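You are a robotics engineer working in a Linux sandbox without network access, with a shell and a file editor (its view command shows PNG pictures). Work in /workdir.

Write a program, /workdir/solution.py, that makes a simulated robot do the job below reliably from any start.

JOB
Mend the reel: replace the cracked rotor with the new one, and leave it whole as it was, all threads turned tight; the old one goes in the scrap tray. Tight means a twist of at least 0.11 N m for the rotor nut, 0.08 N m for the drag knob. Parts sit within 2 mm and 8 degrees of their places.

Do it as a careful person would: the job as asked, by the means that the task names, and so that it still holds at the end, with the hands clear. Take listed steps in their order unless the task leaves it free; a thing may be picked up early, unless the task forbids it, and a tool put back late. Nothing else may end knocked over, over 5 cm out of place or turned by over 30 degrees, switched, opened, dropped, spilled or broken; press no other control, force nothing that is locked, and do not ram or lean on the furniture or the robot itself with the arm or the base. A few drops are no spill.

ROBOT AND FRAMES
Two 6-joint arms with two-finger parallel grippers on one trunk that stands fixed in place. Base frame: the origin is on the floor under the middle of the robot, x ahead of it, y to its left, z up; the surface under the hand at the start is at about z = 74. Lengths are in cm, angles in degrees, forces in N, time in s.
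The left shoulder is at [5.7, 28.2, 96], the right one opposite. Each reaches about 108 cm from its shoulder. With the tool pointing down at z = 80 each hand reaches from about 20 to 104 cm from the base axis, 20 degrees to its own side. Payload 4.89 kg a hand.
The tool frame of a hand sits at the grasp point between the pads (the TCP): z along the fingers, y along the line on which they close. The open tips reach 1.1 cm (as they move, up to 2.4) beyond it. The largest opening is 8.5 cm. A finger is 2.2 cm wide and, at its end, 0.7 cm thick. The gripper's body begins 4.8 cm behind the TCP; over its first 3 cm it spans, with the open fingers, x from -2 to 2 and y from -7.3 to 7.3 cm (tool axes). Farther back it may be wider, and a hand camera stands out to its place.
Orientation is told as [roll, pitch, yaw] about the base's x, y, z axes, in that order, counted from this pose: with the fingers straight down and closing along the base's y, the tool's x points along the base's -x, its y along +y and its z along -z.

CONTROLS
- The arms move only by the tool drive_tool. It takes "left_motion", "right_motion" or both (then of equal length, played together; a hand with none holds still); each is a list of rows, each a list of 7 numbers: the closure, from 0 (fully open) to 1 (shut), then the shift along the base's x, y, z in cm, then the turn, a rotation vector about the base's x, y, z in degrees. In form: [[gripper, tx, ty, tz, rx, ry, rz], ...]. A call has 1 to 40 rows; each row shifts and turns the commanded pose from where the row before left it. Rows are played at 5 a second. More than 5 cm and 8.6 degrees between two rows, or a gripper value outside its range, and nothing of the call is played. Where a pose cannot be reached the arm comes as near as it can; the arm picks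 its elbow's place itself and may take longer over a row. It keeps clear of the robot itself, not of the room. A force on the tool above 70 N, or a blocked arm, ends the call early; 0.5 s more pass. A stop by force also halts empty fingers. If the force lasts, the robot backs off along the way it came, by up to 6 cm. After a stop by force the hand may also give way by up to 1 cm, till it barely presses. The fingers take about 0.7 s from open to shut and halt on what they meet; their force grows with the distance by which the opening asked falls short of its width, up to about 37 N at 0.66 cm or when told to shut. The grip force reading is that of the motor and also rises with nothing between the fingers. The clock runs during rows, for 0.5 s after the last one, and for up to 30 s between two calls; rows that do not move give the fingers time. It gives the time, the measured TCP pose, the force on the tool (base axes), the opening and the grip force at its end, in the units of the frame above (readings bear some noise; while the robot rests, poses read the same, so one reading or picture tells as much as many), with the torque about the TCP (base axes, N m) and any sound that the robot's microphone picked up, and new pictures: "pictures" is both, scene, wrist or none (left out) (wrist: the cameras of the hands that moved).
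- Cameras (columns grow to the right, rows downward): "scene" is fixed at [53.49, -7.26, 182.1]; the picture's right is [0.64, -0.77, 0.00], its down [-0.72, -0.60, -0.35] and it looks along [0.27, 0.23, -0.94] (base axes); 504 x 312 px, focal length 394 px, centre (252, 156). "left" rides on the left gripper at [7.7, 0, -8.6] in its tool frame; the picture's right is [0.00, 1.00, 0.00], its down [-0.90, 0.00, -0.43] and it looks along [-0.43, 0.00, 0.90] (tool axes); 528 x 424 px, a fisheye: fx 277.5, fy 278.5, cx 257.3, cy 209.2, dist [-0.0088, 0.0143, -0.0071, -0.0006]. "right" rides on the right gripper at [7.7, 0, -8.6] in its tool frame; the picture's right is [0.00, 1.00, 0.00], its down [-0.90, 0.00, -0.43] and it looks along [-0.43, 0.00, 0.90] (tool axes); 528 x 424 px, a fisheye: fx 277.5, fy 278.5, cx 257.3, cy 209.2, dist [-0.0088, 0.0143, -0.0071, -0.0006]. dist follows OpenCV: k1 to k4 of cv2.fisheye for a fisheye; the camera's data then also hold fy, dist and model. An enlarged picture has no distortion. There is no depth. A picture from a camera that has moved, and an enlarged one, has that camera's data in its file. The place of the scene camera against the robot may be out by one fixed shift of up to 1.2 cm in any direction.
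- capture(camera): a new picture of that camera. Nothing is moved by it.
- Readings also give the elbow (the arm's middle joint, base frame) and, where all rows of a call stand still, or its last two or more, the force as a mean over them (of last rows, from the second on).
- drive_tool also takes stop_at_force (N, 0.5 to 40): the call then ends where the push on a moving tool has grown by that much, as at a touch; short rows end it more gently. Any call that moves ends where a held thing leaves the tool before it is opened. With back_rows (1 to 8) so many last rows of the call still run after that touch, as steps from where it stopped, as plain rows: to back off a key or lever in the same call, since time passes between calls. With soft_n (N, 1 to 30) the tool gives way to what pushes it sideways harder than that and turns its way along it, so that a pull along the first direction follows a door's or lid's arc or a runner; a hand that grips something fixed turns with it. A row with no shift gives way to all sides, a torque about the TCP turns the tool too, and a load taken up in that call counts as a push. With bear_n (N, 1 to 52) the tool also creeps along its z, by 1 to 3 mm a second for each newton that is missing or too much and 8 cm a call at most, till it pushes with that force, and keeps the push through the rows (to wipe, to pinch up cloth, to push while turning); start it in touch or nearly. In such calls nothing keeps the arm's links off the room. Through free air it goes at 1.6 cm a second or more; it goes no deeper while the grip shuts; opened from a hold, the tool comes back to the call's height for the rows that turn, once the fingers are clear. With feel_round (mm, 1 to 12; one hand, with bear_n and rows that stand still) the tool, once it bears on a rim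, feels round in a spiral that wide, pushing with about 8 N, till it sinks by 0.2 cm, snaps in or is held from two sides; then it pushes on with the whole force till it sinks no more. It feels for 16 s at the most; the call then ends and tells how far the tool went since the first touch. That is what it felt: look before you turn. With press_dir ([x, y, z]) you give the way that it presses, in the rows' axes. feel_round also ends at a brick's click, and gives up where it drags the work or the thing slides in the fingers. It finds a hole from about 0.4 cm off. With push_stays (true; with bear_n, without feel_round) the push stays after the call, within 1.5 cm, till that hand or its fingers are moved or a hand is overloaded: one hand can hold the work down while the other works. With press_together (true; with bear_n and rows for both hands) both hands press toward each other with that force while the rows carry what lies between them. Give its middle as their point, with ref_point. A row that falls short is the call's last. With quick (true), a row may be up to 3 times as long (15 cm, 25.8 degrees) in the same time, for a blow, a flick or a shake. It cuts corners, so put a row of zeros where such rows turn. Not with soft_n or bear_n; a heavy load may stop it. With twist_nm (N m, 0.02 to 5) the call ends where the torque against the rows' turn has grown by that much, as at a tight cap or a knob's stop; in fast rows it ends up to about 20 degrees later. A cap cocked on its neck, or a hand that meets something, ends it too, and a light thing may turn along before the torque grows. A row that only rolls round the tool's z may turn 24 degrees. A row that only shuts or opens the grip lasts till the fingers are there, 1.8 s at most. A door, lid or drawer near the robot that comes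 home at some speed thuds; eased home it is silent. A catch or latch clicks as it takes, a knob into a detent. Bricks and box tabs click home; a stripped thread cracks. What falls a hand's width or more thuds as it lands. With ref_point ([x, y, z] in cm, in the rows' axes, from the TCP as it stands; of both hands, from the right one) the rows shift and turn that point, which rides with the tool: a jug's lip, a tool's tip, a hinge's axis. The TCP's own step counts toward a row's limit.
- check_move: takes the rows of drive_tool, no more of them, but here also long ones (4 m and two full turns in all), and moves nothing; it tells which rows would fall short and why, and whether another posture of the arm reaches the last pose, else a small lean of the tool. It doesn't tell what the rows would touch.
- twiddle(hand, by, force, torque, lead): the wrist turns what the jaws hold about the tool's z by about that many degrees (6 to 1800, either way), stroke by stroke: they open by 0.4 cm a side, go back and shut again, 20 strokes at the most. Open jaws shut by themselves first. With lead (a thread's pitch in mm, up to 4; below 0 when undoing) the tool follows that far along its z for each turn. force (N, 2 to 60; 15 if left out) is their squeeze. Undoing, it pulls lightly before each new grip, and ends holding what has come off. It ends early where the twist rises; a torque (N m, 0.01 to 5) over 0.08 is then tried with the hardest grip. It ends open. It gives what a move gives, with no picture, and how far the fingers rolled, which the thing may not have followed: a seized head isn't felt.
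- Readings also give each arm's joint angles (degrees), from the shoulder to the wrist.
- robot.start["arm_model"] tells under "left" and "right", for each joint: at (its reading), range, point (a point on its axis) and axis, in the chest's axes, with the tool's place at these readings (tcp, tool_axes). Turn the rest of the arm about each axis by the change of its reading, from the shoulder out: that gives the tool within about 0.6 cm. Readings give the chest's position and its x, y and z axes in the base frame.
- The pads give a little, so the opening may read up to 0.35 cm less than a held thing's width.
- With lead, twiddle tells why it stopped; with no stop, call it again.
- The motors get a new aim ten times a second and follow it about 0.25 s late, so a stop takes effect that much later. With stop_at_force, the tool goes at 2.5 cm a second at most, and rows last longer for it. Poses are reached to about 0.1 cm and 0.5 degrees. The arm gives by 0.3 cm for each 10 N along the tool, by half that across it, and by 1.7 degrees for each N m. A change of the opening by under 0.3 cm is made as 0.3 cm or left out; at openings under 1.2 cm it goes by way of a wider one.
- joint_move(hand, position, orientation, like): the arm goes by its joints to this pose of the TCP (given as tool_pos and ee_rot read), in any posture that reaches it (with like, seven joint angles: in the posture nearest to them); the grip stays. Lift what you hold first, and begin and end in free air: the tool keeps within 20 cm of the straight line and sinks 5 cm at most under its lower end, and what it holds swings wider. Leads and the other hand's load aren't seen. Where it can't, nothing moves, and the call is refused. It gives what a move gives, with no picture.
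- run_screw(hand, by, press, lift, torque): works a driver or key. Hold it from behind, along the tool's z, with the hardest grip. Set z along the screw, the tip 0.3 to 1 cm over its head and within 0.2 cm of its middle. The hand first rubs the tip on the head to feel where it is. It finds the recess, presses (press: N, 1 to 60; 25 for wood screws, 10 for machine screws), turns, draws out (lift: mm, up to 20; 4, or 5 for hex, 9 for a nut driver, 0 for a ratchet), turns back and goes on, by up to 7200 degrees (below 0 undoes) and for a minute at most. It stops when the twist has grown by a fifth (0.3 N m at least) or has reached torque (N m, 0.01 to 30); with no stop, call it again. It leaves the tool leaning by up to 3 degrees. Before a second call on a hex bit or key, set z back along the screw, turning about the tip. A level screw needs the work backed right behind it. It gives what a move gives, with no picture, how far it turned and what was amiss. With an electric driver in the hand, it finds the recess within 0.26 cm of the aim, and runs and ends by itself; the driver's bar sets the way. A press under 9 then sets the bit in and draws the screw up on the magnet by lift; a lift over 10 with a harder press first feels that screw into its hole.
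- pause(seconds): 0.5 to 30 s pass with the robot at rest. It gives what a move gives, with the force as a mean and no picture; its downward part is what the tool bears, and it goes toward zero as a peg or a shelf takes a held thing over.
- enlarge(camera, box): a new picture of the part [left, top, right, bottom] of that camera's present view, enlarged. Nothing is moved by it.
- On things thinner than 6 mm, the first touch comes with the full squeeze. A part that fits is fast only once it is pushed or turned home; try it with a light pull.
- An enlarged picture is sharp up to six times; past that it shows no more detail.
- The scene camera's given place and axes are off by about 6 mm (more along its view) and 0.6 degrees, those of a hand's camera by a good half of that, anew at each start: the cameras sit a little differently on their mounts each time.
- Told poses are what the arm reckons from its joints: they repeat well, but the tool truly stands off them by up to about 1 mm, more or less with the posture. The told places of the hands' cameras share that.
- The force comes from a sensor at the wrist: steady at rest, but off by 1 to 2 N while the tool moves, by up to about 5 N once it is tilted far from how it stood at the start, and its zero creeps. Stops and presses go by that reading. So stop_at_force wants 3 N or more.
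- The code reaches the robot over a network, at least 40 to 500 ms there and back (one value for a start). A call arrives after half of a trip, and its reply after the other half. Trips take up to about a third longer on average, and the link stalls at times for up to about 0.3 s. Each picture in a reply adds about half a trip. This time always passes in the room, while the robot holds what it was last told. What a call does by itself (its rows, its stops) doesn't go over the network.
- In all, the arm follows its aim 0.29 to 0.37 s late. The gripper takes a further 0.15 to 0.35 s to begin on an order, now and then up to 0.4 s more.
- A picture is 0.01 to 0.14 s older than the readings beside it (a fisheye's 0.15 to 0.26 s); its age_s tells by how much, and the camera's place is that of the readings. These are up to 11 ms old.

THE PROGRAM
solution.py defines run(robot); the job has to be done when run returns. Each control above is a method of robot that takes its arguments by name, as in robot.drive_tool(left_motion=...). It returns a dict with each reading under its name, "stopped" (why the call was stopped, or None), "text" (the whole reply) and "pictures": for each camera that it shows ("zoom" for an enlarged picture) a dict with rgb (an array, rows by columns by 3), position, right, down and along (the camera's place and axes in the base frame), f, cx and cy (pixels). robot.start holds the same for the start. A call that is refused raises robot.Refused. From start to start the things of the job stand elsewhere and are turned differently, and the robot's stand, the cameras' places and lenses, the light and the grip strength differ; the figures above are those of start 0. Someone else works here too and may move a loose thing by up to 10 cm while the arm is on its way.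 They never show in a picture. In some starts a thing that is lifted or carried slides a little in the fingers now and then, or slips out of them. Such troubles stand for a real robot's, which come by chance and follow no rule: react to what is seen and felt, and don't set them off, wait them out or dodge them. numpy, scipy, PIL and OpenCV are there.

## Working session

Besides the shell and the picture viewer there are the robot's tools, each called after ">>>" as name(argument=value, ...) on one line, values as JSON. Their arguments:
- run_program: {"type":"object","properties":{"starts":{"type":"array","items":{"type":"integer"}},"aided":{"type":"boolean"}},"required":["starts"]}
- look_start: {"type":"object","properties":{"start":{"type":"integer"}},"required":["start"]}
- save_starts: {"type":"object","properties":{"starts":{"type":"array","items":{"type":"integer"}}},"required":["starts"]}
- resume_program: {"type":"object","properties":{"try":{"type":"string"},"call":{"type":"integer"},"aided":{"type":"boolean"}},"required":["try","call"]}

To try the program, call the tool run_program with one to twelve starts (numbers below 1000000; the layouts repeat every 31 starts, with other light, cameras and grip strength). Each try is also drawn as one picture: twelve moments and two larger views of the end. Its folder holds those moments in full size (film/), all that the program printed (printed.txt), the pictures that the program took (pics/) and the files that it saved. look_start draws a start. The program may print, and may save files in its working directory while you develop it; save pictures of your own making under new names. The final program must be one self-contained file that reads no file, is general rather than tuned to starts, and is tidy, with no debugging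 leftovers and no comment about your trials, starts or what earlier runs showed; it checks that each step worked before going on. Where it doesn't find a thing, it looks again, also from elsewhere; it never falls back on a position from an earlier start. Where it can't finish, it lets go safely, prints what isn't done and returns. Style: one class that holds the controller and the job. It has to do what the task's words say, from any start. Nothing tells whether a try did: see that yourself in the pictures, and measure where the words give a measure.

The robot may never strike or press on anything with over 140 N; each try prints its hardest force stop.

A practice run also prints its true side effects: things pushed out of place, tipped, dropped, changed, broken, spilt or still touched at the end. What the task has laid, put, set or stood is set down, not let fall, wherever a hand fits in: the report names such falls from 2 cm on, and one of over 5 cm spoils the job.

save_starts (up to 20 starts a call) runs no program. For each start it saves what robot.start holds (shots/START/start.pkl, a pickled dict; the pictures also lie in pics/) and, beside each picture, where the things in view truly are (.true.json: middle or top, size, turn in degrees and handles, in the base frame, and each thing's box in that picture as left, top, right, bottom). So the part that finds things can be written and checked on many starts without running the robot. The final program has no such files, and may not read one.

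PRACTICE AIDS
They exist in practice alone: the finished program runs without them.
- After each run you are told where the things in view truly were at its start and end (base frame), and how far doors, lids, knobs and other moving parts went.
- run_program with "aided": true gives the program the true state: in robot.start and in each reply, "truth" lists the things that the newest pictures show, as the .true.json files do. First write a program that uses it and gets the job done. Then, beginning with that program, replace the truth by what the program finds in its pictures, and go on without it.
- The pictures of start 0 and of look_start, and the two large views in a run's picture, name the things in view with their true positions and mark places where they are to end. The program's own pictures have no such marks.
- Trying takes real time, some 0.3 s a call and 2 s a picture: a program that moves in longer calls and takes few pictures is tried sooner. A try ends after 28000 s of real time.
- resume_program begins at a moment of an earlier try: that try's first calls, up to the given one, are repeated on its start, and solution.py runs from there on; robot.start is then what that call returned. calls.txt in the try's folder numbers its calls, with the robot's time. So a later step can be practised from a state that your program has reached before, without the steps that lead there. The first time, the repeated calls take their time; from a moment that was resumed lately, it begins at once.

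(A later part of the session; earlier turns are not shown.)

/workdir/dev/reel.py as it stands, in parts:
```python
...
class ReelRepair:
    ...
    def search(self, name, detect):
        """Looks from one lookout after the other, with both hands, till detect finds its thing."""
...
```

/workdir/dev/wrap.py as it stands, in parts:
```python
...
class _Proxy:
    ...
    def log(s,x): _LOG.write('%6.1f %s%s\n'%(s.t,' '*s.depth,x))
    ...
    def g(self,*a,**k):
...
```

```bash
cd /workdir; sed -n 260,520p dev/reel.py
```

```text
    def map_table(self, picture):
        colours = self.colours(picture, self.table)
        wood = cv2.morphologyEx(colours["wood"].astype(np.uint8), cv2.MORPH_CLOSE, np.ones((5, 5), np.uint8))
        self.bare[colours["seen"]] = wood[colours["seen"]]

    def colours(self, picture, z):
        """Masks over GRID of what shows at this height, by its colour against the table's wood."""
        pixels = self.project(picture, np.dstack([GRID, np.full(GRID.shape[:2], z)]))
        column, row = pixels[..., 0] - picture["cx"], pixels[..., 1] - picture["cy"]
        seen = (np.hypot(column, row) < 1.02 * picture["f"]) & (np.abs(column) < 250) & (row > -200) & (row < 40)
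        levels = np.log(cv2.remap(picture["rgb"], pixels.astype(np.float32), None, cv2.INTER_LINEAR) + 4.0)
        levels -= np.log(np.median(picture["rgb"][:200, 100:430].reshape(-1, 3), axis=0) + 4.0)
        red, blue, light = levels[..., 0] - levels[..., 1], levels[..., 2] - levels[..., 1], levels[..., 1]
        cool = blue - red > 0.11
        wood = ~cool & (red < 0.15) & (blue > -0.2) & (light > -0.9) & (light < 0.7)
        masks = dict(seen=seen, wood=wood, red=red > 0.4, black=cool & (light < -0.5), grey=cool & (light > -0.6),
                     gold=(blue < -0.3) & (red < 0.4), steel=~wood & (red < 0.1))
        return {name: mask & seen for name, mask in masks.items()}

    # ---- Matching shapes ----

    def match(self, picture, points, tangents, blur):
        """How well the picture's edges run along each set of points, from -1 to 1."""
        middle = points.reshape(-1, 3).mean(axis=0)
        sigma = max(0.8, blur * picture["f"] / np.linalg.norm(middle - picture["position"]))
        image = cv2.GaussianBlur(np.sqrt(picture["rgb"].astype(np.float32) / 255), (0, 0), sigma)
        across, down = (0.31 * sigma * cv2.Sobel(image, -1, *order) for order in ((1, 0), (0, 1)))
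        xx, yy, xy = (across * across).sum(2), (down * down).sum(2), (across * down).sum(2)
        strength = np.sqrt(xx + yy) + 1e-6
        field = np.dstack([xx - yy, 2 * xy]) / (strength * (strength + 0.06))[..., None]
        pixels = self.project(picture, points)
        u, v = np.moveaxis(self.project(picture, points + 0.01 * tangents) - pixels, -1, 0)
        edges = cv2.remap(field.astype(np.float32), pixels.astype(np.float32), None, cv2.INTER_LINEAR)
        return ((edges[..., 0] * (v * v - u * u) - edges[..., 1] * 2 * u * v) / (u * u + v * v + 1e-12)).mean(-1)

    @staticmethod
    def rim_points(rims, ray, spacing=7.5):
        """Points and tangents on the rims of an upright part that is seen along the ray."""
        points, tangents = [], []
        for radius, height, arc in rims:
            angles = np.arctan2(-ray[1], -ray[0]) + np.radians(np.arange(spacing / 2 - arc, arc, spacing))
            points.append(np.c_[radius * np.cos(angles), radius * np.sin(angles), np.full(len(angles), height)])
            tangents.append(np.c_[-np.sin(angles), np.cos(angles), np.zeros(len(angles))])
        return np.vstack(points), np.vstack(tangents)

    @staticmethod
    def rotor_outline():
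        """Points and tangents on the arms and the bail of a rotor whose bail points along x."""
        points, tangents = [], []
        for y in (-3.95, -3.2, 3.2, 3.95):
            corners = np.array([(-0.85, y, 1.5), (-0.85, y, 5.5), (-0.47, y, 6.2),
                                (0.47, y, 6.2), (0.85, y, 5.5), (0.85, y, 1.5)])
            for start, end, count in zip(corners, corners[1:], (8, 3, 4, 3, 8)):
                points.append(np.linspace(start, end, count + 2)[1:-1])
                tangents.append(np.tile((end - start) / np.linalg.norm(end - start), (count, 1)))
        arc = np.linspace(-1.25, 1.25, 40)
        for side in (-0.1, 0.1):
            points.append(np.c_[0.45 + (4.6 + side) * np.cos(arc), (4.2 + side) * np.sin(arc), 5.3 + 0.2 * np.cos(arc)])
            tangents.append(np.c_[-np.sin(arc), np.cos(arc), np.zeros(len(arc))])
        return np.vstack(points), np.vstack(tangents)

    def fit(self, picture, part, guess, span, depth=0.0, way=None):
        """The foot of an upright part near the guess, and how well its rims match there.

        The foot is sought within span to the sides and within depth along the way, which is
        the line of sight unless given.
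        """
        foot, rims = np.array(guess, float), part.rims
        if self.axis is not None and self.distance(guess, self.axis) < 0.5 and guess[2] + rims[0][1] < self.table + 17.5:
            rims = [(radius, height, min(arc, 150 if radius > 0.7 else 75)) for radius, height, arc in rims]
        for step, blur in ((0.1, 0.07), (0.03, 0.035), (0.01, 0.02)):
            ray = foot + part.rims[0][1] * UP - picture["position"]
            line, stride = (ray / ray[2], 4 * step) if way is None else (way, step)
            sideways = step * np.arange(-round(span / step), round(span / step) + 1)
            along = stride * np.arange(-round(depth / stride), round(depth / stride) + 1)
            x, y, z = (values.ravel() for values in np.meshgrid(sideways, sideways, along))
            feet = foot + np.c_[x, y, np.zeros(len(x))] + np.outer(z, line)
            points, tangents = self.rim_points(rims, ray)
            scores = self.match(picture, feet[:, None] + points, tangents, blur)
            foot = feet[scores.argmax()]
            span, depth = min(span, 1.2 * step), min(depth, 1.2 * stride)
        return foot, scores.max()

    def bail_heading(self, foot, around=0.0, span=180):
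        """The direction in which the bail of the rotor at this foot points."""
        picture = self.close_up(foot + 4.5 * UP, 6.0)
        points, tangents = self.rotor_outline()
        for step, blur in ((2.0, 0.09), (0.5, 0.04)):
            headings = around + np.arange(-span, span + step, step)
            turns = Rotation.from_euler("z", headings, degrees=True).inv().as_matrix()
            around, span = headings[self.match(picture, foot + points @ turns, tangents @ turns, blur).argmax()], 3
        return around

    # ---- Finding things ----

    def look(self, part, guess, span, **freedom):
        """The foot of the part if it stands near the guess, else None."""
        radius, height, _ = part.rims[0]
        picture = self.close_up(guess + height * UP, 1.3 * radius + span + 0.4 * freedom.get("depth", 0.0))
        foot, score = self.fit(picture, part, guess, span, **freedom)
        return foot if score > GOOD_MATCH else None

    def spot(self, picture, part, z):
        """The foot of the part if the wide picture shows it standing at this height, else None."""
        radius, height, _ = part.rims[0]
        size = 2 * int(0.8 * radius / CELL) + 1
        share = cv2.blur(self.colours(picture, z + height)[part.colour].astype(np.float32), (size, size))
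        likely = share > 0.12
        for other in self.parts:
            if other is not part and other.place is not None and not other.on_reel:
                likely &= self.distance(GRID, other.place) > 1.5
        cells = GRID[likely][np.argsort(-share[likely])[:30000]]
        if not len(cells):
            return None
        feet = np.c_[cells, np.full(len(cells), z)]
        points, tangents = self.rim_points([rim for rim in part.rims if rim[2] == 180], UP, spacing=15)
        scores = self.match(picture, feet[:, None] + points, tangents, 0.12)
        for _ in range(3):
            foot = self.look(part, feet[scores.argmax()], 0.6)
            if foot is not None:
                return foot
            scores[self.distance(feet, feet[scores.argmax()]) < 1.5] = -1
        return None

    def spot_tray(self, picture):
        """The middle of the red tray if the wide picture shows enough of it, else None."""
        colours = self.colours(picture, self.table + 1.8)
        red, wood = colours["red"].astype(np.float32), colours["wood"].astype(np.float32)
        x, y = np.meshgrid(*[np.arange(-48, 49) * CELL] * 2)
        best, middle = 0.25, None
        for angle in np.radians(np.arange(0, 90, 6)):
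            out = np.maximum(np.abs(x * np.cos(angle) + y * np.sin(angle)), np.abs(y * np.cos(angle) - x * np.sin(angle)))
            inside = (out < TRAY_SIDE / 2 + 0.2).astype(np.float32)
            around = (out < TRAY_SIDE / 2 + 2.0) - inside
            scores = (cv2.filter2D(red - wood, -1, inside, borderType=cv2.BORDER_CONSTANT)
                      + cv2.filter2D(0.3 * wood - red, -1, around, borderType=cv2.BORDER_CONSTANT)) / inside.sum()
            if scores.max() > best:
                best, middle = scores.max(), GRID.reshape(-1, 2)[scores.argmax()]
        return middle

    def search(self, name, detect):
        """Looks from one lookout after the other, with both hands, till detect finds its thing."""
        for hand in sorted(SIDES, key=lambda hand: hand != self.hand):
            self.use(hand)
            for x, y, height, pitch in LOOKOUTS:
                self.travel((x, SIDES[hand] * y), z=self.table + height, pitch=pitch, opening=FULL_OPENING)
                found = detect(self.scan())
                if found is not None:
                    return found
        raise RuntimeError(f"the {name} can't be found")

    def find(self, part):
        """Finds a loose part on the table: first from where the hand is, then from everywhere."""
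        part.place, part.on_reel = None, False
        self.move(z=max(self.aim[self.hand][2], self.table + 22), opening=FULL_OPENING, rest=2)
        part.place = self.spot(self.scan(), part, self.table)
        if part.place is None:
            part.place = self.search(part.name, lambda picture: self.spot(picture, part, self.table))

    def find_on_shaft(self, part):
        """Looks whether the part is on the reel's shaft, and notes at what height."""
        self.travel(self.axis, opening=FULL_OPENING)
        lowest, highest = self.table + part.seat - 0.4, self.table + SHAFT_TIP - part.mouth + 0.2
        foot = self.look(part, np.r_[self.axis, self.table + part.seat], 0.2)
        if foot is None:
            foot = self.look(part, np.r_[self.axis, (lowest + highest) / 2], 0.1, depth=(highest - lowest) / 2, way=UP)
        part.on_reel = foot is not None
        if part.on_reel:
            part.place = np.r_[self.axis, foot[2]]
        return part.on_reel

    def calibrate(self, part, guess):
        """Measures the error of the camera's mount on a part seen from several sides; returns its foot."""
        top = part.rims[0][1] * UP
        lens = self.camera[self.hand]["position"]
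        views = []
        for dx, dy, dz, yaw in ((-4, 4, 6, 0), (-4, -4, 2, 0), (0, 0, 0, 0), (0, 0, 0, 120), (0, 0, 0, -120)):
            xy = guess[:2] + (dx, SIDES[self.hand] * dy)
            self.plan(xy, self.cruise_height(xy) + dz, opening=FULL_OPENING)
            self.plan_roll(yaw - self.aim[self.hand][5])
            self.play(rest=2)
            foot = self.look(part, guess, 1.5, depth=0.8)
            if foot is None:
                return None
            origin, axes = self.tool_frame()
            views.append((origin, axes, axes.T @ (foot + top - origin) - lens))

        def misfit(unknown):
            turn = Rotation.from_rotvec(unknown[3:6], degrees=True)
            terms = [unknown[:6] / 0.35]
            for origin, axes, sight in views:
                miss = axes.T @ (np.r_[unknown[6:], guess[2]] + top - origin) - lens - unknown[:3] - turn.apply(sight)
                along = sight * (miss @ sight) / (sight @ sight)
                terms.append((miss - along) / 0.015 + along / 0.15)
            return np.concatenate(terms)

        solution = least_squares(misfit, np.r_[np.zeros(6), guess[:2]])
        if np.abs(solution.fun).max() > 8:
            return None
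        self.camera_error[self.hand] = solution.x[:6]
        return np.r_[solution.x[6:], guess[2]]

    # ---- Room ----

    def obstacles(self, but):
        """Rows of x, y, radius and top of the jig and of every known part but one."""
        turn = self.rotation([0, 0, self.old_rotor.home]).as_matrix()[:2, :2]
        cylinders = [(*(self.axis + turn @ (x, y)), radius, self.table + top) for x, y, radius, top in JIG]
        cylinders += [(*part.place[:2], part.radius, part.place[2] + part.height)
                      for part in self.parts if part is not but and part.place is not None]
        return np.array(cylinders)

    def free_spot(self, part, hands):
        """The bare place nearest to the reel's front that leaves these hands room to grip the part."""
        room = CELL * cv2.distanceTransform(np.pad(self.bare, 1).astype(np.uint8), cv2.DIST_L2, 5)[1:-1, 1:-1] + 1.5
        for x, y, radius, _ in self.obstacles(part):
            room = np.minimum(room, self.distance(GRID, (x, y)) - radius)
        cost = self.distance(GRID, self.axis - (20, 0)) + 10 * np.maximum(part.radius + 6.5 - room, 0)
        cost += 10 * np.maximum(19 - self.distance(GRID, self.axis), 0) + 10 * np.maximum(GRID[..., 0] - self.axis[0] + 4, 0)
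        for hand in hands:
            cost += 10 * np.maximum(6 - self.spare_reach(hand, GRID, self.cruise_height(GRID)), 0)
        return GRID.reshape(-1, 2)[cost.argmin()]

    def grasp_yaw(self, part):
        """The tool's yaw that keeps the fingers off a rotor's arms and the hand off its surroundings."""
        obstacles, balls = self.obstacles(part), np.array(HAND, float)
        costs = {}
        for yaw in np.arange(-125.0, 126.0):
            askew = abs(self.wrapped(2 * (yaw + 90 - part.heading)) / 2) if self.is_rotor(part) else 0.0
            centres = part.place + part.grip * UP + self.rotation([0, 0, yaw]).apply(balls[:, :3] * (-1, 1, 1))
            aside = np.maximum(self.distance(centres[:, None], obstacles) - obstacles[:, 2], 0)
            above = np.maximum(centres[:, 2:] - obstacles[:, 3], 0)
            clearance = (np.hypot(aside, above) - balls[:, 3:]).min()
            if askew <= 24:
                costs[yaw] = askew + 0.1 * abs(yaw) + (0 if part.on_reel else 40 * max(1.5 - clearance, 0))
        return min(costs, key=costs.get)

    def is_rotor(self, part):
        return part is self.old_rotor or part is self.new_rotor

    # ---- Threads ----

    def regrip(self, part, wrist, raised):
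        """Lets go of the part, which is so far above its seat, rolls the wrist to this angle and grips again."""
        self.plan(opening=part.opening)
        self.plan(self.axis, self.table + part.seat + np.clip(raised, 0, THREAD_LENGTH) + part.grip)
        self.plan_roll(wrist - self.wrist())
        self.plan(opening=0.0)
        done = self.play()
        self.aim[self.hand][2] = self.pose()[2]
        return done and self.grips(part)

    def unscrew(self, part):
        """Turns the gripped part stroke by stroke till a light pull lifts it."""
        raised = part.place[2] - self.table - part.seat
        for _ in range(12):
            if not self.regrip(part, -WRIST_LIMIT, raised):
                return False
            self.plan_roll(2 * WRIST_LIMIT, LEAD)
            raised += 2 * WRIST_LIMIT * LEAD
```

```bash
cd /workdir; sed -n 520,800p dev/reel.py
```

```text
            raised += 2 * WRIST_LIMIT * LEAD
            self.plan(z=self.aim[self.hand][2] + 0.25)
            self.play(rest=3)
            light = self.read("wrist_force")[2] - self.hold.force > -2.0
            if light and not self.feel(self.pose()[2] + 1.0, force=8):
                return True
        return False

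    def screw_on(self, part):
        """Turns the part down its thread: briskly, then slowly, and in small steps till it takes its torque."""
        turned, small_steps, twists = 0.0, 0, []
        self.move(z=self.aim[self.hand][2] - 0.1)
        while turned < 12 * 360:
            if self.wrist() < 8 - WRIST_LIMIT and not self.regrip(part, WRIST_LIMIT, THREAD_LENGTH - turned * LEAD):
                return False
            before, slack = self.wrist(), 0.9 * THREAD_LENGTH / LEAD - turned
            if small_steps:
                self.plan_roll(-2.5, LEAD)
                free = self.play()
            elif slack > 30:
                self.plan_roll(-min(WRIST_LIMIT + before, slack), LEAD)
                free = self.play(twist_nm=0.15)
            else:
                self.plan_roll(-min(WRIST_LIMIT + before, 195), LEAD, turn=5.0)
                free = self.play(twist_nm=0.08)
            turned += max(before - self.wrist(), 2.5)
            twists.append(self.read("moment")[2] - self.hold.twist)
            if small_steps and (twists[-1] > part.torque or min(twists[-20:]) > 0.6 * part.torque):
                return True
            small_steps = 4 if twists[-1] > 0.06 or not free else max(small_steps - 1, 0)
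        return False

    # ---- Handling ----

    def sight_held(self, part, offset):
        """Where the held part's foot seems to be in the tool's frame, else None."""
        origin, axes = self.tool_frame()
        foot = self.look(part, origin + axes @ offset, 0.6, depth=1.2)
        return None if foot is None else axes.T @ (foot - origin)

    def held_foot(self):
        origin, axes = self.tool_frame()
        return origin + axes @ self.hold.offset

    def approach(self, part):
        """Brings the open hand close over a loose part and measures it anew; False if it has gone."""
        self.travel(part.place, opening=FULL_OPENING)
        self.scan()
        foot = self.look(part, part.place, 1.5)
        if foot is not None and self.hand not in self.camera_error:
            foot = self.calibrate(part, foot)
        if foot is None:
            return False
        part.place = foot
        if self.is_rotor(part):
            part.heading = self.bail_heading(foot)
        self.plan(foot, opening=part.opening)
        self.plan_roll(self.grasp_yaw(part) - self.aim[self.hand][5])
        self.play()
        height = foot[2] + part.grip + 5
        if self.distance(foot, self.axis) < 18:
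            self.feel(height)
        self.move(z=max(height, self.pose()[2]) if self.state["stopped"] else height, rest=2)
        foot = self.look(part, part.place, 0.6)
        part.place = part.place if foot is None else foot
        return foot is not None

    def take(self, part):
        """Grips the part, on the reel or on the table, and lifts it clear."""
        if part.on_reel:
            self.travel(self.axis, opening=FULL_OPENING)
            self.scan()
            self.plan(opening=part.opening)
            self.plan_roll(self.grasp_yaw(part) - self.aim[self.hand][5])
        elif not self.approach(part):
            return False
        above = part.place[2] + part.height + FINGERTIP + 0.8
        if not self.hover(part.place, above):
            return False
        unloaded = self.read("wrist_force")[2]
        if self.feel(part.place[2] + part.grip) or not self.move(opening=0.0, rest=1) or not self.grips(part):
            self.move(opening=part.opening)
            return False
        origin, axes = self.tool_frame()
        foot = None if part.on_reel else self.look(part, part.place, 0.6)
        self.hold = SimpleNamespace(offset=axes.T @ ((part.place if foot is None else foot) - origin), force=unloaded)
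        self.hold.sight = self.hold.offset if part.on_reel else self.sight_held(part, self.hold.offset)
        if self.is_rotor(part):
            part.heading = self.bail_heading(self.held_foot(), part.heading, 14)
        self.hold.turn = part.heading - self.pose()[5]
        if part.on_reel and part.torque and not self.unscrew(part):
            raise RuntimeError(f"the {part.name} doesn't come off its thread")
        self.held = part
        clear = self.cruise_height(self.axis) if part.on_reel else self.pose()[2] + 1.0
        if self.feel(clear, force=10) and self.grips(part):
            self.let_go(part)
            return False
        return self.grips(part)

    def let_go(self, part):
        """Opens the hand where it is and draws it up."""
        part.place = self.held_foot()
        part.heading = self.pose()[5] + self.hold.turn
        part.on_reel = self.distance(part.place, self.axis) < 1.0
        self.held = None
        self.move(opening=part.opening)
        self.move(z=self.cruise_height(part.place), rest=1)

    def set_down(self, part, xy, surface):
        """Lowers the held part till it stands on the surface; False if something else is in the way."""
        hang = self.pose()[2] - self.held_foot()[2]
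        self.move(xy=xy, z=min(self.aim[self.hand][2], surface + hang + 7))
        if not self.grips(part):
            return False
        touched = self.feel(surface + hang - 0.8)
        if not self.grips(part) or not touched or self.held_foot()[2] > surface + 1.6:
            return False
        self.let_go(part)
        part.place[2] = surface
        return True

    def lay_aside(self, part, hands=None):
        """Sets the held part down on a free place that the hands can reach."""
        for _ in range(3):
            xy = self.free_spot(part, hands or {self.hand, self.worker})
            yaw = 0.0 if self.is_rotor(part) else np.clip(self.aim[self.hand][5], -125, 125)
            if self.travel(xy, yaw) and self.set_down(part, xy, self.table):
                return True
            if not self.grips(part):
                return False
            self.bare[self.distance(GRID, xy) < 3] = False
        raise RuntimeError(f"there is no free place for the {part.name}")

    def scrap(self, part):
        """Stands the held rotor in the middle of the tray, and looks whether it is there."""
        for yaw in (0, 0, 60, -60, 0):
            heading = np.radians(yaw + self.hold.turn)
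            xy = self.tray - 1.3 * np.array([np.cos(heading), np.sin(heading)])
            if self.spare_reach(self.hand, xy, self.cruise_height(xy)) < 0 or not self.travel(xy, yaw):
                return False
            middle = self.spot_tray(self.scan())
            if middle is not None:
                shift, self.tray = middle - self.tray, middle
                if np.linalg.norm(shift) < 1.5:
                    return self.set_down(part, xy + shift, self.table + TRAY_FLOOR) and self.in_tray(part)
        if self.lay_aside(part):
            self.tray = self.search("scrap tray", self.spot_tray)
        return False

    def in_tray(self, part):
        self.move(z=self.aim[self.hand][2] + 3, opening=FULL_OPENING, rest=2)
        foot, middle = self.look(part, part.place, 1.5), self.spot_tray(self.scan())
        return foot is not None and middle is not None and self.distance(foot, middle) < 3.5

    def has_slid(self, part):
        """Whether the held part has moved in the fingers since it was gripped."""
        sight = self.sight_held(part, self.hold.offset)
        if sight is None or self.hold.sight is None:
            return True
        drift = sight - self.hold.sight
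        ray = sight - part.rims[0][1] * UP - self.camera[self.hand]["position"]
        along = ray * (drift @ ray) / (ray @ ray)
        return np.linalg.norm(drift - along) > 0.06 or np.linalg.norm(along) > 0.35

    def slide_on(self, part):
        """Lowers the held part over the shaft to its seat or to the start of its thread."""
        offset = self.held_foot() - self.pose()[:3]
        end = self.table + part.seat + (THREAD_LENGTH if part.torque else 0.0)
        if not self.hover(self.axis - offset[:2], self.table + SHAFT_TIP + 0.4 - part.mouth - offset[2]):
            return False
        self.hold.twist = self.read("moment")[2]
        for _ in range(4):
            self.feel(end - 0.5 - offset[2], force=5)
            if not self.grips(part):
                return False
            if self.held_foot()[2] < end + 0.2:
                return True
            self.play(rest=5, bear_n=8, feel_round=3)
            self.aim[self.hand] = self.pose()
        self.feel(self.cruise_height(self.axis), force=15)
        return False

    def mount(self, part):
        """Puts the held part on the reel as it was, and looks whether it sits."""
        if not self.travel(self.axis, 125.0 if part.torque else self.wrapped(part.home - self.hold.turn)):
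            return False
        if part.torque:
            self.plan_roll(WRIST_LIMIT - self.wrist())
        if not self.play(rest=1) or self.has_slid(part) or not self.slide_on(part):
            return False
        tight = not part.torque or self.screw_on(part)
        self.let_go(part)
        return tight and self.seated(part)

    def seated(self, part):
        if not self.find_on_shaft(part) or abs(part.place[2] - self.table - part.seat) > 0.4:
            return False
        if self.is_rotor(part):
            part.heading = self.bail_heading(part.place)
            return abs(self.wrapped(part.heading - part.home)) < 4
        return True

    def recover(self, part):
        """After a failed step: empties the hand and finds out where the part is."""
        if self.held and self.grips(part) and self.lay_aside(part):
            return
        near_reel = self.hand == self.worker and self.distance(self.pose(), self.axis) < 6
        self.held = None
        self.move(opening=part.opening)
        self.move(z=max(self.aim[self.hand][2], self.cruise_height(self.pose())))
        if not (near_reel and self.find_on_shaft(part)):
            self.find(part)

    def hand_for(self, xy):
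        """The working hand if it reaches the place well, else the one that reaches it better."""
        spare = {hand: self.spare_reach(hand, xy, self.cruise_height(xy) + 3) for hand in SIDES}
        return self.worker if spare[self.worker] > 1.5 else max(spare, key=spare.get)

    def transfer(self, part, deliver):
        """Takes the part and delivers it, by way of the table if that needs both hands."""
        for _ in range(TRIES):
            giver = self.hand_for(self.tray) if deliver == self.scrap else self.worker
            taker = giver if self.spare_reach(giver, part.place, self.cruise_height(part.place) + 3) > 1.5 else None
            self.use(self.worker if part.on_reel else taker or self.hand_for(part.place))
            if self.take(part):
                if self.hand == giver and deliver(part):
                    return
                if self.hand != giver and self.lay_aside(part, SIDES):
                    continue
            self.recover(part)
            if deliver == self.lay_aside and not part.on_reel:
                return
        raise RuntimeError(f"the {part.name} could not be moved to its place")

    # ---- The job ----

    def survey(self):
        """Finds the reel, the new rotor and the tray, and measures the reel closely."""
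        knob, spool = self.stack[:2]
        reel = SimpleNamespace(**REEL_TOP)
        self.use("left")
        foot = self.search("reel", lambda picture: self.spot(picture, reel, self.table + spool.seat))
        self.axis = foot[:2]
        self.new_rotor.place = self.search("new rotor", lambda picture: self.spot(picture, self.new_rotor, self.table))
        self.tray = self.search("scrap tray", self.spot_tray)
        self.worker = max(SIDES, key=lambda hand: self.spare_reach(hand, foot, foot[2]))
        self.use(self.worker)
        for _ in range(3):
            self.travel(foot, z=self.table + 26)
            seen = self.look(reel, foot, 2.5)
            seen = None if seen is None else self.calibrate(reel, seen)
            if seen is not None:
                break
        else:
            raise RuntimeError("the reel can't be measured")
        self.axis = seen[:2]
        top = self.table + knob.seat + knob.height + FINGERTIP
        self.plan(z=top + 1.5)
        self.plan_roll(-self.aim[self.hand][5])
        self.move(xy=self.axis, opening=0.0, rest=3)
        if not self.feel(top - 1.5):
            raise RuntimeError("the drag knob can't be felt")
        error = self.pose()[2] - top
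        self.table += error
        self.camera_error[self.hand][2] -= error
        self.move(z=top + error + 1.0)
        for part in (*self.stack, self.old_rotor):
            part.place, part.on_reel = np.r_[self.axis, self.table + part.seat], True
        self.note_heading()

    def note_heading(self):
        """Measures how the cracked rotor is turned; the new one is to sit the same way."""
        self.travel(self.axis, opening=FULL_OPENING)
        heading = self.bail_heading(self.old_rotor.place)
        self.old_rotor.heading = self.old_rotor.home = self.new_rotor.home = heading

    def steps(self):
        """The job's steps in their order, each with what it is called."""
        yield "find the reel, the new rotor and the tray", self.survey, ()
        for part in self.stack:
            yield f"take off the {part.name}", self.transfer, (part, self.lay_aside)
```

```bash
cd /workdir; sed -n 800,840p dev/reel.py; echo ------; cat dev/wrap.py; echo ------; cat dev/mk.sh dev/lg.sh; echo -----; cat dev/tp.py; echo -----; cat dev/sv.py; echo ----; cat dev/x3.py; echo ----; cat dev/t2.py; echo; cat dev/pv.py
```

```text
            yield f"take off the {part.name}", self.transfer, (part, self.lay_aside)
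            if part.name == "spool":
                yield "measure the cracked rotor", self.note_heading, ()
        yield "put the cracked rotor in the tray", self.transfer, (self.old_rotor, self.scrap)
        for part in (self.new_rotor, *reversed(self.stack)):
            yield f"fit the {part.name}", self.transfer, (part, self.mount)

    def withdraw(self):
        """Sets down whatever is still held and takes the hand out of the way."""
        self.rows, self.aim[self.hand] = [], self.pose()
        if self.held and self.grips(self.held):
            self.lay_aside(self.held)
        self.held = None
        self.move(opening=min(self.read("width") + 1.2, FULL_OPENING))
        self.park()

    def mend(self):
        steps = list(self.steps())
        try:
            while steps:
                _, action, arguments = steps[0]
                action(*arguments)
                steps.pop(0)
            print("The reel is mended, and the cracked rotor is in the scrap tray.")
        except (RuntimeError, self.robot.Refused) as trouble:
            print(f"Stopped: {trouble}. Not done: {'; '.join(name for name, _, _ in steps)}.")
        try:
            self.withdraw()
        except (RuntimeError, self.robot.Refused) as trouble:
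            print(f"The hand could not be withdrawn: {trouble}.")


def run(robot):
    ReelRepair(robot).mend()
------


# ======== dev logging ========
import time as _time, traceback as _tb, pickle as _pk
_LOG=open('log.txt','w',buffering=1)
def _f(v):
    if isinstance(v,SimpleNamespace): return getattr(v,'name','ns')
    if isinstance(v,dict): return 'pic' if 'rgb' in v else '{'+','.join(f'{k}={_f(x)}' for k,x in v.items())+'}'
    if isinstance(v,np.ndarray): return str(np.round(v,2).tolist()) if v.size<12 else 'arr'
    if isinstance(v,(float,np.floating)): return '%.2f'%v
    if isinstance(v,(tuple,list)): return '('+','.join(_f(x) for x in v)+')'
    if callable(v): return getattr(v,'__name__','fn')
    return str(v)
class _Proxy:
    def __init__(s,r): s.r=r; s.start=r.start; s.Refused=r.Refused; s.n=0; s.t=0; s.job=None; s.truth={}; s.depth=0; s.np=0
    def log(s,x): _LOG.write('%6.1f %s%s\n'%(s.t,' '*s.depth,x))
    def __getattr__(s,name):
        def call(**kw):
            s.n+=1; r=getattr(s.r,name)(**kw); s.t=r.get('t',s.t); j=s.job
            if name=='drive_tool':
                h=j.hand; rows=kw[h+'_motion']; o={k:v for k,v in kw.items() if not k.endswith('_motion')}
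                e=np.array(r[h+'_tool_pos'])-j.aim[h][:3]
                extra=' | '.join(l for l in r['text'].split('\n') if l and not l.startswith(('left_','right_','chest','t:','left joints','right joints')))
                s.log(f"#{s.n} {h[0]} n{len(rows)} {o or ''} p{r[h+'_tool_pos']} e{_f(e)} r{r[h+'_ee_rot']} F{r[h+'_wrist_force']} Mz{r[h+'_moment'][2]} w{r[h+'_width']} g{r[h+'_grip_force']} {extra[:260]}")
            else:
                s.np+=1
                if r.get('truth'):
                    for t in r['truth']: s.truth[t['name']]=dict(t,at=s.t)
                s.log(f"#{s.n} {name} {kw.get('box','')} pic{s.np}")
            return r
        return call
def _trace(name,short=False):
    f=getattr(ReelRepair,name)
    def g(self,*a,**k):
        P=self.robot
        if not short: P.log(f'> {name} {_f(a)} {_f(k) if k else ""}'); P.depth+=1
        t0=_time.process_time()
        try: r=f(self,*a,**k)
        finally:
            if not short: P.depth-=1
        x=''
        if name in('fit','bail_heading'):
            nm=a[1].name if name=='fit' else None
            for n in ({'new rotor':['rotor'],'reel':['spool']}.get(nm,[nm]) if nm else ['rotor','cracked rotor']):
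                t=P.truth.get(n)
                if t and t['at']==P.t:
                    c=np.array(t['centre'][:2]); b=np.radians(t['yaw']-90)
                    if 'rotor'==n or n=='cracked rotor': c=c-1.3*np.array([np.cos(b),np.sin(b)])
                    x+=f"  TRUE {n} {_f(c)} z{t['foot_top_z'][0]} hd{(t['yaw']-90)%360} tilt{t['tilt']}"
        if name=='calibrate': x=_f(self.camera_error.get(self.hand))
        if name=='take' and hasattr(self,'hold'): x=_f(vars(self.hold))
        if name=='survey': x=f'table {self.table:.2f} axis {_f(self.axis)} tray {_f(self.tray)} worker {self.worker}'
        P.log(f'< {name} {_f(a) if short else ""} {_f(k) if k and short else ""} -> {_f(r)} {x}'+(' cpu%.1f'%(_time.process_time()-t0) if short else ''))
        return r
    setattr(ReelRepair,name,g)
for _n in 'survey search find find_on_shaft calibrate unscrew screw_on approach take set_down lay_aside scrap in_tray has_slid slide_on mount seated recover transfer withdraw spot right_up stand_up'.split():
    if hasattr(ReelRepair,_n): _trace(_n)
for _n in 'fit bail_heading spot_tray free_spot grasp_yaw sight_held'.split():
    if hasattr(ReelRepair,_n): _trace(_n,True)
_cu,_sc=ReelRepair.close_up,ReelRepair.scan
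def _keep(self,p):
    d=dict(p); d['rgb']=cv2.imencode('.jpg',p['rgb'],[1,96])[1]; d['truth']={k:v for k,v in self.robot.truth.items() if v['at']==self.robot.t}; d['pose']=self.pose(); d['held']=self.held and self.held.name
    _PICS[self.robot.np]=d; return p
_PICS={}
ReelRepair.close_up=lambda self,*a:_keep(self,_cu(self,*a))
ReelRepair.scan=lambda self:_keep(self,_sc(self))
def run(robot):
    P=_Proxy(robot); job=ReelRepair(P); P.job=job
    try: MAIN(job)
    except Exception: print(_tb.format_exc()[-1200:]); P.log(_tb.format_exc())
    _pk.dump(_PICS,open('pics.pkl','wb'))
    print('sim time',P.t,'calls',P.n)
def MAIN(job): job.mend()
------
#!/bin/bash
# mk.sh clean | mk.sh dev [extra.py]
cd /workdir
if [ "$1" = clean ]; then cp dev/reel.py solution.py; else cat dev/reel.py dev/wrap.py $2 > solution.py; fi
python3 -m py_compile solution.py && echo built
#!/bin/bash
# lg.sh run t0 t1 [all]
awk -v a=$2 -v b=$3 '$1>=a && $1<=b' /workdir/runs/$1/log.txt | grep -v -E "enlarge|capture|grasp_yaw|sight_held" | { if [ -z "$4" ]; then grep -E -v "^ *[0-9.]+ +#[0-9]+ [lr] n.* g[0-9.]+ $"; else cat; fi; } | sed -E -e 's/: the force on the tool changed.*/ FORCE/' -e 's/: the held thing left.*/ LEFT/' -e 's/: the torque grew.*/ TWIST/' -e 's/TRUE/T/g' -e "s/\{'stop_at_force': ([0-9.]+)\}/sf\1/" -e 's/ cpu[0-9.]+//' -e 's/, /,/g' -e 's/ +/ /g' -e 's/stopped in row/stop/' -e 's/\((left|right) hand\)//' -e 's/\(pic,/(/' | cut -c1-${W:-170}
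-----
from sv import *
import time
def circles(cs,step=0.35):
    P,T=[],[]
    for r,h in cs:
        a=np.linspace(0,2*np.pi,int(np.clip(6.28*r/step,12,30)),endpoint=False)
        P.append(np.c_[r*np.cos(a),r*np.sin(a),np.full(len(a),h)]); T.append(np.c_[-np.sin(a),np.cos(a),0*a])
    return P,T
def lines(paths,step=0.5):
    P,T=[],[]
    for path in paths:
        path=np.array(path,float)
        for a,b in zip(path,path[1:]):
            n=max(int(np.linalg.norm(b-a)/step),1)
            P.append(a+np.outer((np.arange(n)+.5)/n,b-a)); T.append(np.tile((b-a)/np.linalg.norm(b-a),(n,1)))
    return P,T
arc=np.linspace(-1.45,1.45,13)
ARMS=[[(-0.85,y,0.3),(-0.85,y,5.5),(-0.47,y,6.2),(0.47,y,6.2),(0.85,y,5.5),(0.85,y,0.3)] for y in (-3.95,-3.2,3.2,3.95)]
BAIL=[np.c_[0.45+4.6*np.cos(arc),4.2*np.sin(arc),5.3+0.2*np.cos(arc)]]
ROT=(((2.7,0),(2.7,1.1),(2.1,1.7),(2.05,3.95),(0.58,0),(0.58,4)),ARMS+BAIL)
MODELS={'drag knob':(((1.87,0),(1.9,1.2),(1.78,1.4),(0.45,0)),[[(-1.5,y,1.4),(-1.5,y,2.4),(1.5,y,2.4),(1.5,y,1.4)] for y in (-.35,.35)]),
'spool':(((2.65,0),(2.4,0),(2.65,1.7),(2.3,2.3),(2.75,6.0),(2.72,6.22),(0.34,6.25)),[]),
'spool spacer':(((0.78,0),(0.78,1.02),(0.42,0),(0.42,1.02)),[]),
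'click wheel':(((1.15,0),(1.15,.95),(0.42,0),(0.42,.95)),[]),
'rotor nut':(((1.22,0),(1.22,1),(0.6,0),(0.6,1)),[]),
'new rotor':ROT,'cracked rotor':ROT}
def model(name):
    c,l=MODELS[name]; P,T=circles(c); P2,T2=lines(l)
    return np.vstack(P+P2),np.vstack(T+T2)
def fg(pic,wood):
    L=np.log(cv2.GaussianBlur(pic['rgb'],(0,0),1.5)+4.0)-wood
    red,blue,light=L[...,0]-L[...,1],L[...,2]-L[...,1],L[...,1]
    return ~((blue-red<0.11)&(red<0.15)&(blue>-0.2)&(light>-0.9)&(light<0.7))
def woodof(d): return np.log(np.median(d['wide'][1]['rgb'][:200,100:430].reshape(-1,3),axis=0)+4.0)
if __name__=='__main__':
    D=samples(); ims=[]
    print(D[0]['views'][0]['rgb'].shape,D[14]['views'][0]['rgb'].shape,{k:len(model(k)[0]) for k in MODELS})
    for i in (3,19,28,20,10,12,13,18,35,7,15,14,26,40,32,11):
        for k in (1,2,5):
            p=D[i]['views'][k]; im=gam(p); m=fg(p,woodof(D[i])); im[m]=im[m]//2+np.array([0,100,100],np.uint8); ims.append(im)
    sheet(ims,9,size=176)
-----
from t2 import *
def samples():
    D=pickle.load(open('/workdir/dev/samples.pkl','rb'))
    for d in D:
        for p in d['wide']+d['views']: p['rgb']=cv2.imdecode(p['rgb'],1)
    return D
def gam(p): return (255*(p['rgb']/255.)**.7).astype(np.uint8)
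if __name__=='__main__':
    D=samples(); ims=[]
    for i in map(int,sys.argv[2].split(',')):
        for k in map(int,sys.argv[1].split(',')):
            im=gam(D[i]['views'][k]); cv2.putText(im,f"{i} {D[i]['truth'] and D[i]['truth']['tilt']}",(5,40),0,1.3,(0,255,255),3); ims.append(im)
    sheet(ims,int(sys.argv[3]),size=int(sys.argv[4]))
----
def _truth(job,part):
    t=job.robot.truth.get({'new rotor':'rotor'}.get(part.name,part.name))
    return t if t and t['at']==job.robot.t else None
def _views(job,part):
    job.held=None
    job.move(z=max(job.aim[job.hand][2], job.table + 22), opening=FULL_OPENING, rest=2); job.scan(); first=job.robot.np
    t=_truth(job,part); job.robot.log(f'LOST {part.name} {t}')
    part.on_reel=False; part.place=None
    if not t: return
    c=np.array(t['centre']); part.place=np.r_[c[:2],job.table]
    if t['tilt']<10 or job.spare_reach(job.hand,c,job.table+20)<0: return
    for yaw,back in ((0,0),(0,7),(120,7),(120,0),(-120,0),(-120,7)):
        xy=c[:2]-back*np.array([np.cos(np.radians(yaw)),np.sin(np.radians(yaw))])
        job.plan(xy,max(job.cruise_height(xy),job.cruise_height(c))); job.plan_roll(yaw-job.aim[job.hand][5]); job.play(rest=2)
        if (yaw,back)==(0,0): job.scan()
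        job.close_up(c,part.radius+1.5)
    job.robot.log(f'SAMPLE {part.name}|{first}|{job.robot.np}|{_truth(job,part)}')
def MAIN(job):
    rng=np.random.default_rng(int(abs(job.robot.start['left_tool_pos'][0])*1000))
    job.survey()
    for part in (*job.stack,job.old_rotor,job.new_rotor):
        try:
            if part.name=='spool spacer': job.note_heading()
            if not part.on_reel: job.use(job.hand_for(part.place))
            if job.take(part):
                xy=job.free_spot(part,{job.hand}); th=rng.uniform(60,95)
                z=job.table+max(10*np.sin(np.radians(th+8))-24.2*np.cos(np.radians(th+8))+9,9)
                if job.travel(xy,rng.uniform(-25,25),z=z):
                    job.plan(xy,z,pitch=-th); 
                    if job.play():
                        job.plan(xy,pitch=-th-8,opening=FULL_OPENING,turn=3); job.play(rest=3)
                    job.held=None
                    job.move(xy=xy,z=job.table+24)
            _views(job,part)
        except Exception: job.robot.log(_tb.format_exc()); job.rows=[]
----
import sys; sys.path.insert(0,'/workdir/dev')
from pv import *; import reel; from reel import *
class Fake:
    def __init__(s,n=0): s.start=pickle.load(open(f'/workdir/shots/{n}/start.pkl','rb'))
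j=ReelRepair(Fake()); PT={p.name:p for p in j.parts}
def draw(pic,P,col=(0,255,255),im=None):
    im=(255*(pic['rgb']/255.)**.75).astype(np.uint8) if im is None else im
    for u,v in j.project(pic,P): cv2.circle(im,(int(u*16),int(v*16)),22,col,-1,cv2.LINE_AA,4)
    return im
if __name__=='__main__':
  P=load('011_start1'); ims=[]
  for n,name in ((21,'spool spacer'),(24,'click wheel'),(27,'rotor nut'),(77,'new rotor')):
    p=PT[name]; g=np.array([82.02,14.96,74.03+p.seat]); pic=P[n]
    f,s=j.fit(pic,p,g,0.12); ray=f-pic['position']; print(n,np.round(f-g,2),s)
    for blur in (.07,.035,.02):
        print('  ',blur,[round(float(j.match(pic,(f+j.rim_points([r],ray)[0])[None],j.rim_points([r],ray)[1],blur)[0]),2) for r in p.rims])
    ims.append(draw(pic,f+j.rim_points(p.rims,ray)[0]))
  sheet(ims,2,size=528)

# pv.py run out cols n1 n2 ...
import sys,pickle,cv2,numpy as np
from PIL import Image
def load(run):
    P=pickle.load(open(f'/workdir/runs/{run}/pics.pkl','rb'))
    for p in P.values(): p['rgb']=cv2.imdecode(p['rgb'],1)
    return P
def sheet(ims,cols,out='/workdir/dev/m.png',size=400):
    ims=[cv2.resize(i,(size,int(size*i.shape[0]/i.shape[1])),interpolation=cv2.INTER_AREA) for i in ims]
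    M=np.zeros((size*((len(ims)+cols-1)//cols),size*cols,3),np.uint8)
    for k,i in enumerate(ims): M[k//cols*size:k//cols*size+i.shape[0],k%cols*size:k%cols*size+size]=i
    Image.fromarray(M).save(out)
if __name__=='__main__':
    ims=[]; C={}
    for a in sys.argv[2:]:
        run,ns=a.split(':'); P=C.setdefault(run,load(run))
        for n in ns.split(','):
            im=(255*(P[int(n)]['rgb']/255.)**.75).astype(np.uint8); cv2.putText(im,n,(5,25),0,.9,(0,255,255),2); ims.append(im)
    sheet(ims,int(sys.argv[1]))
```

View /workdir/start0/pics/000_scene.png

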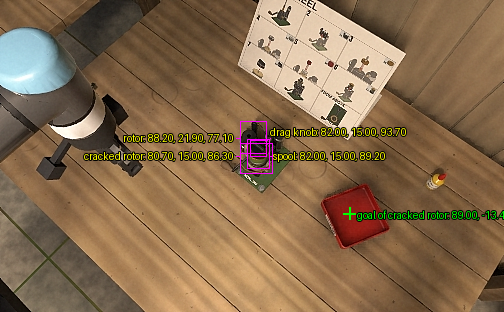

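```bash
cd /workdir; python3 - <<'E'
import re,glob,numpy as np
rows=[]
for f in glob.glob('runs/01[34]_*/log.txt'):
    for l in open(f):
        m=re.search(r'#\d+ ([lr]) n(\d+) (\{.*?\})? ?p(\[.*?\]) e(\[.*?\]) r(\[.*?\]) F.* g[\d.]+ (.*)$',l)
        if m and not m[7].strip():
            e=np.array(eval(m[5])); r=np.array(eval(m[6]))
            rows.append((np.abs(e).max(),abs(r[0]),f[5:16],l.strip()[:150]))
a=np.array([r[:2] for r in rows]); print(len(a),np.percentile(a,[50,90,99,99.8,100],axis=0))
for r in sorted(rows,key=lambda r:-r[0])[:14]: print(r[2],r[3])
E
grep -h -o -E "(fell short|falls short|could not|came as near|cannot)[^|]{0,160}" runs/01[34]_*/log.txt | sed -E 's/[0-9.]+/N/g' | sort | uniq -c | sort -rn | head
cat runs/*/log.txt | sed -E 's/.* g[0-9.]+ //' | grep -v -E "^ *[0-9.]+ " | sed -E 's/-?[0-9.]+/N/g' | sort | uniq -c | sort -rn | head -30 | cut -c1-260
```

```text
2210 [[6.00000e-02 1.00000e-01]
 [1.50000e-01 3.00000e-01]
 [2.70000e-01 4.12800e+00]
 [2.85820e-01 1.78191e+02]
 [7.09000e+00 1.79400e+02]]
014_start39 402.8   #174 l n12  p[69.61, 30.6, 101.23] e[-1.57, 5.12, 7.09] r[177.5, -80.8, -163.0] F[-1.6, 1.5, 0.5] Mz-0.32 w8.53 g0.1
014_start39 405.0 #177 l n3  p[69.63, 30.6, 103.2] e[-1.55, 5.12, 7.05] r[177.5, -80.8, -163.0] F[-1.8, 1.4, -0.4] Mz-0.33 w8.53 g0.0
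014_start39 399.0 #171 l n3  p[58.4, -3.56, 97.18] e[-0.1, -0.06, -0.97] r[177.9, -80.9, -163.4] F[-1.9, 1.5, -0.1] Mz-0.34 w8.53 g0.0
014_start43 292.4   #129 l n18  p[82.03, 5.0, 90.03] e[0.0, 0.01, -0.29] r[-0.2, -0.1, 148.1] F[-0.3, 1.4, -5.1] Mz0.01 w2.48 g34.9
014_start43 314.0   #133 l n18  p[82.03, 4.99, 90.24] e[0.0, -0.0, -0.29] r[0.0, -0.1, 148.0] F[0.2, 0.3, -5.4] Mz0.01 w2.48 g35.2
014_start34 107.3   #42 r n18  p[82.03, -5.06, 95.51] e[0.0, -0.02, -0.28] r[-0.2, 0.1, -178.2] F[-0.6, 0.5, -8.7] Mz0.0 w3.8 g34.9
014_start40 65.6   #33 l n18  p[82.01, 9.94, 95.12] e[-0.05, -0.02, -0.28] r[-0.3, 0.0, 151.4] F[-0.4, 0.5, -8.4] Mz0.0 w3.8 g41.6
014_start32 256.8   #127 l n18  p[82.01, 14.95, 90.05] e[0.03, -0.03, -0.28] r[-0.1, 0.3, 155.2] F[2.1, -2.8, -5.8] Mz-0.03 w2.4 g32.0
014_start41 104.2   #39 l n18  p[81.99, 4.97, 95.4] e[0.0, 0.02, -0.28] r[0.1, -0.1, 148.1] F[-1.2, 0.0, -9.6] Mz0.02 w3.8 g36.0
014_start42 65.0   #33 l n18  p[82.03, 5.02, 95.02] e[-0.01, -0.0, -0.28] r[-0.5, 0.0, 148.4] F[-2.3, 2.1, -6.4] Mz0.01 w3.81 g34.4
014_start42 108.0   #41 l n18  p[82.06, 5.02, 95.43] e[0.02, -0.0, -0.28] r[-0.3, -0.2, 148.0] F[-1.8, 1.8, -4.7] Mz-0.02 w3.81 g34.8
014_start37 289.2   #142 l n18  p[81.93, 5.0, 90.08] e[-0.0, 0.01, -0.28] r[-0.2, -0.3, 148.1] F[-1.2, -0.4, -7.8] Mz0.01 w2.48 g29.2
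014_start39 82.7   #37 l n18  p[87.02, 14.98, 95.44] e[0.0, 0.01, -0.27] r[-0.6, 0.1, 155.4] F[-0.8, 0.0, -5.9] Mz0.03 w3.77 g34.1
014_start39 285.3   #138 l n18  p[87.04, 15.02, 89.94] e[0.02, 0.05, -0.27] r[-0.3, -0.1, 155.7] F[-1.8, 1.9, -5.4] Mz0.01 w2.41 g33.6
   2706 
    101 stops so far: N
     60 stopped in row N (left hand): the force on the tool changed by as much as was asked; the commanded pose now lies on the row's line, as far along as the tool got
     57 heard: thud
     15 stopped in row N (right hand): the torque grew by the amount asked; the commanded pose is now the measured one
     10 stops so far: N, the hardest at N N
      7 stopped in row N (right hand): the force on the tool changed by as much as was asked; the commanded pose now lies on the row's line, as far along as the tool got
      4 stopped in row N (left hand): the torque grew by the amount asked; the commanded pose is now the measured one
      4 heard: thud | stops so far: N
      4 heard: thud | stopped in row N (left hand): the held thing left the tool; the commanded pose is now the measured one
      3 left hand out of reach, approached as far as the arm can: row N (row N: the arm would meet the robot's body; short by N cm and N degrees)
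      2 heard: thud | stops so far: N, the hardest at N N | stopped in row N (left hand): the force on the tool passed its limit at N N (the readings are from after the stop); the commanded pose is now the measured one
      2 heard: thud | stopped in row N (right hand): the held thing left the tool; the commanded pose is now the measured one
      1 the left tool went since the first touch: [N, N, N] | stopped in row N (left hand): it sank and bears again, or is held from two sides; the commanded pose is now the measured one
      1 the left forearm leant on something, up to N N | heard: thud | stops so far: N | stopped in row N (left hand): the arm was blocked (forearm on something outside); the commanded pose is now the measured one
      1 stopped in row N (left hand): the held thing left the tool; the commanded pose is now the measured one
      1 heard: thud, thud
      1 Refused: row N steps farther than a row can; nothing moved
      1   File "solutionNpy", line N, in play
      1   File "solutionNpy", line N, in call
      1   File "solutionNpy", line N, in _views
      1   File "solutionNpy", line N, in MAIN
      1     ~~~~~~^^^^^^^^^^
      1     selfNstate = selfNrobotNdrive_tool(**{f"{selfNhand}_motion": rows[first:first + N]}, **options)
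      1     sNn+=N; r=getattr(sNr,name)(**kw); sNt=rNget('t',sNt); j=sNjob
      1     return selfN_answer()
      1     jobNplan(xy,max(jobNcruise_height(xy),jobNcruise_height(c))); jobNplan_roll(yaw-jobNaim[jobNhand][N]); jobNplay(rest=N)
```

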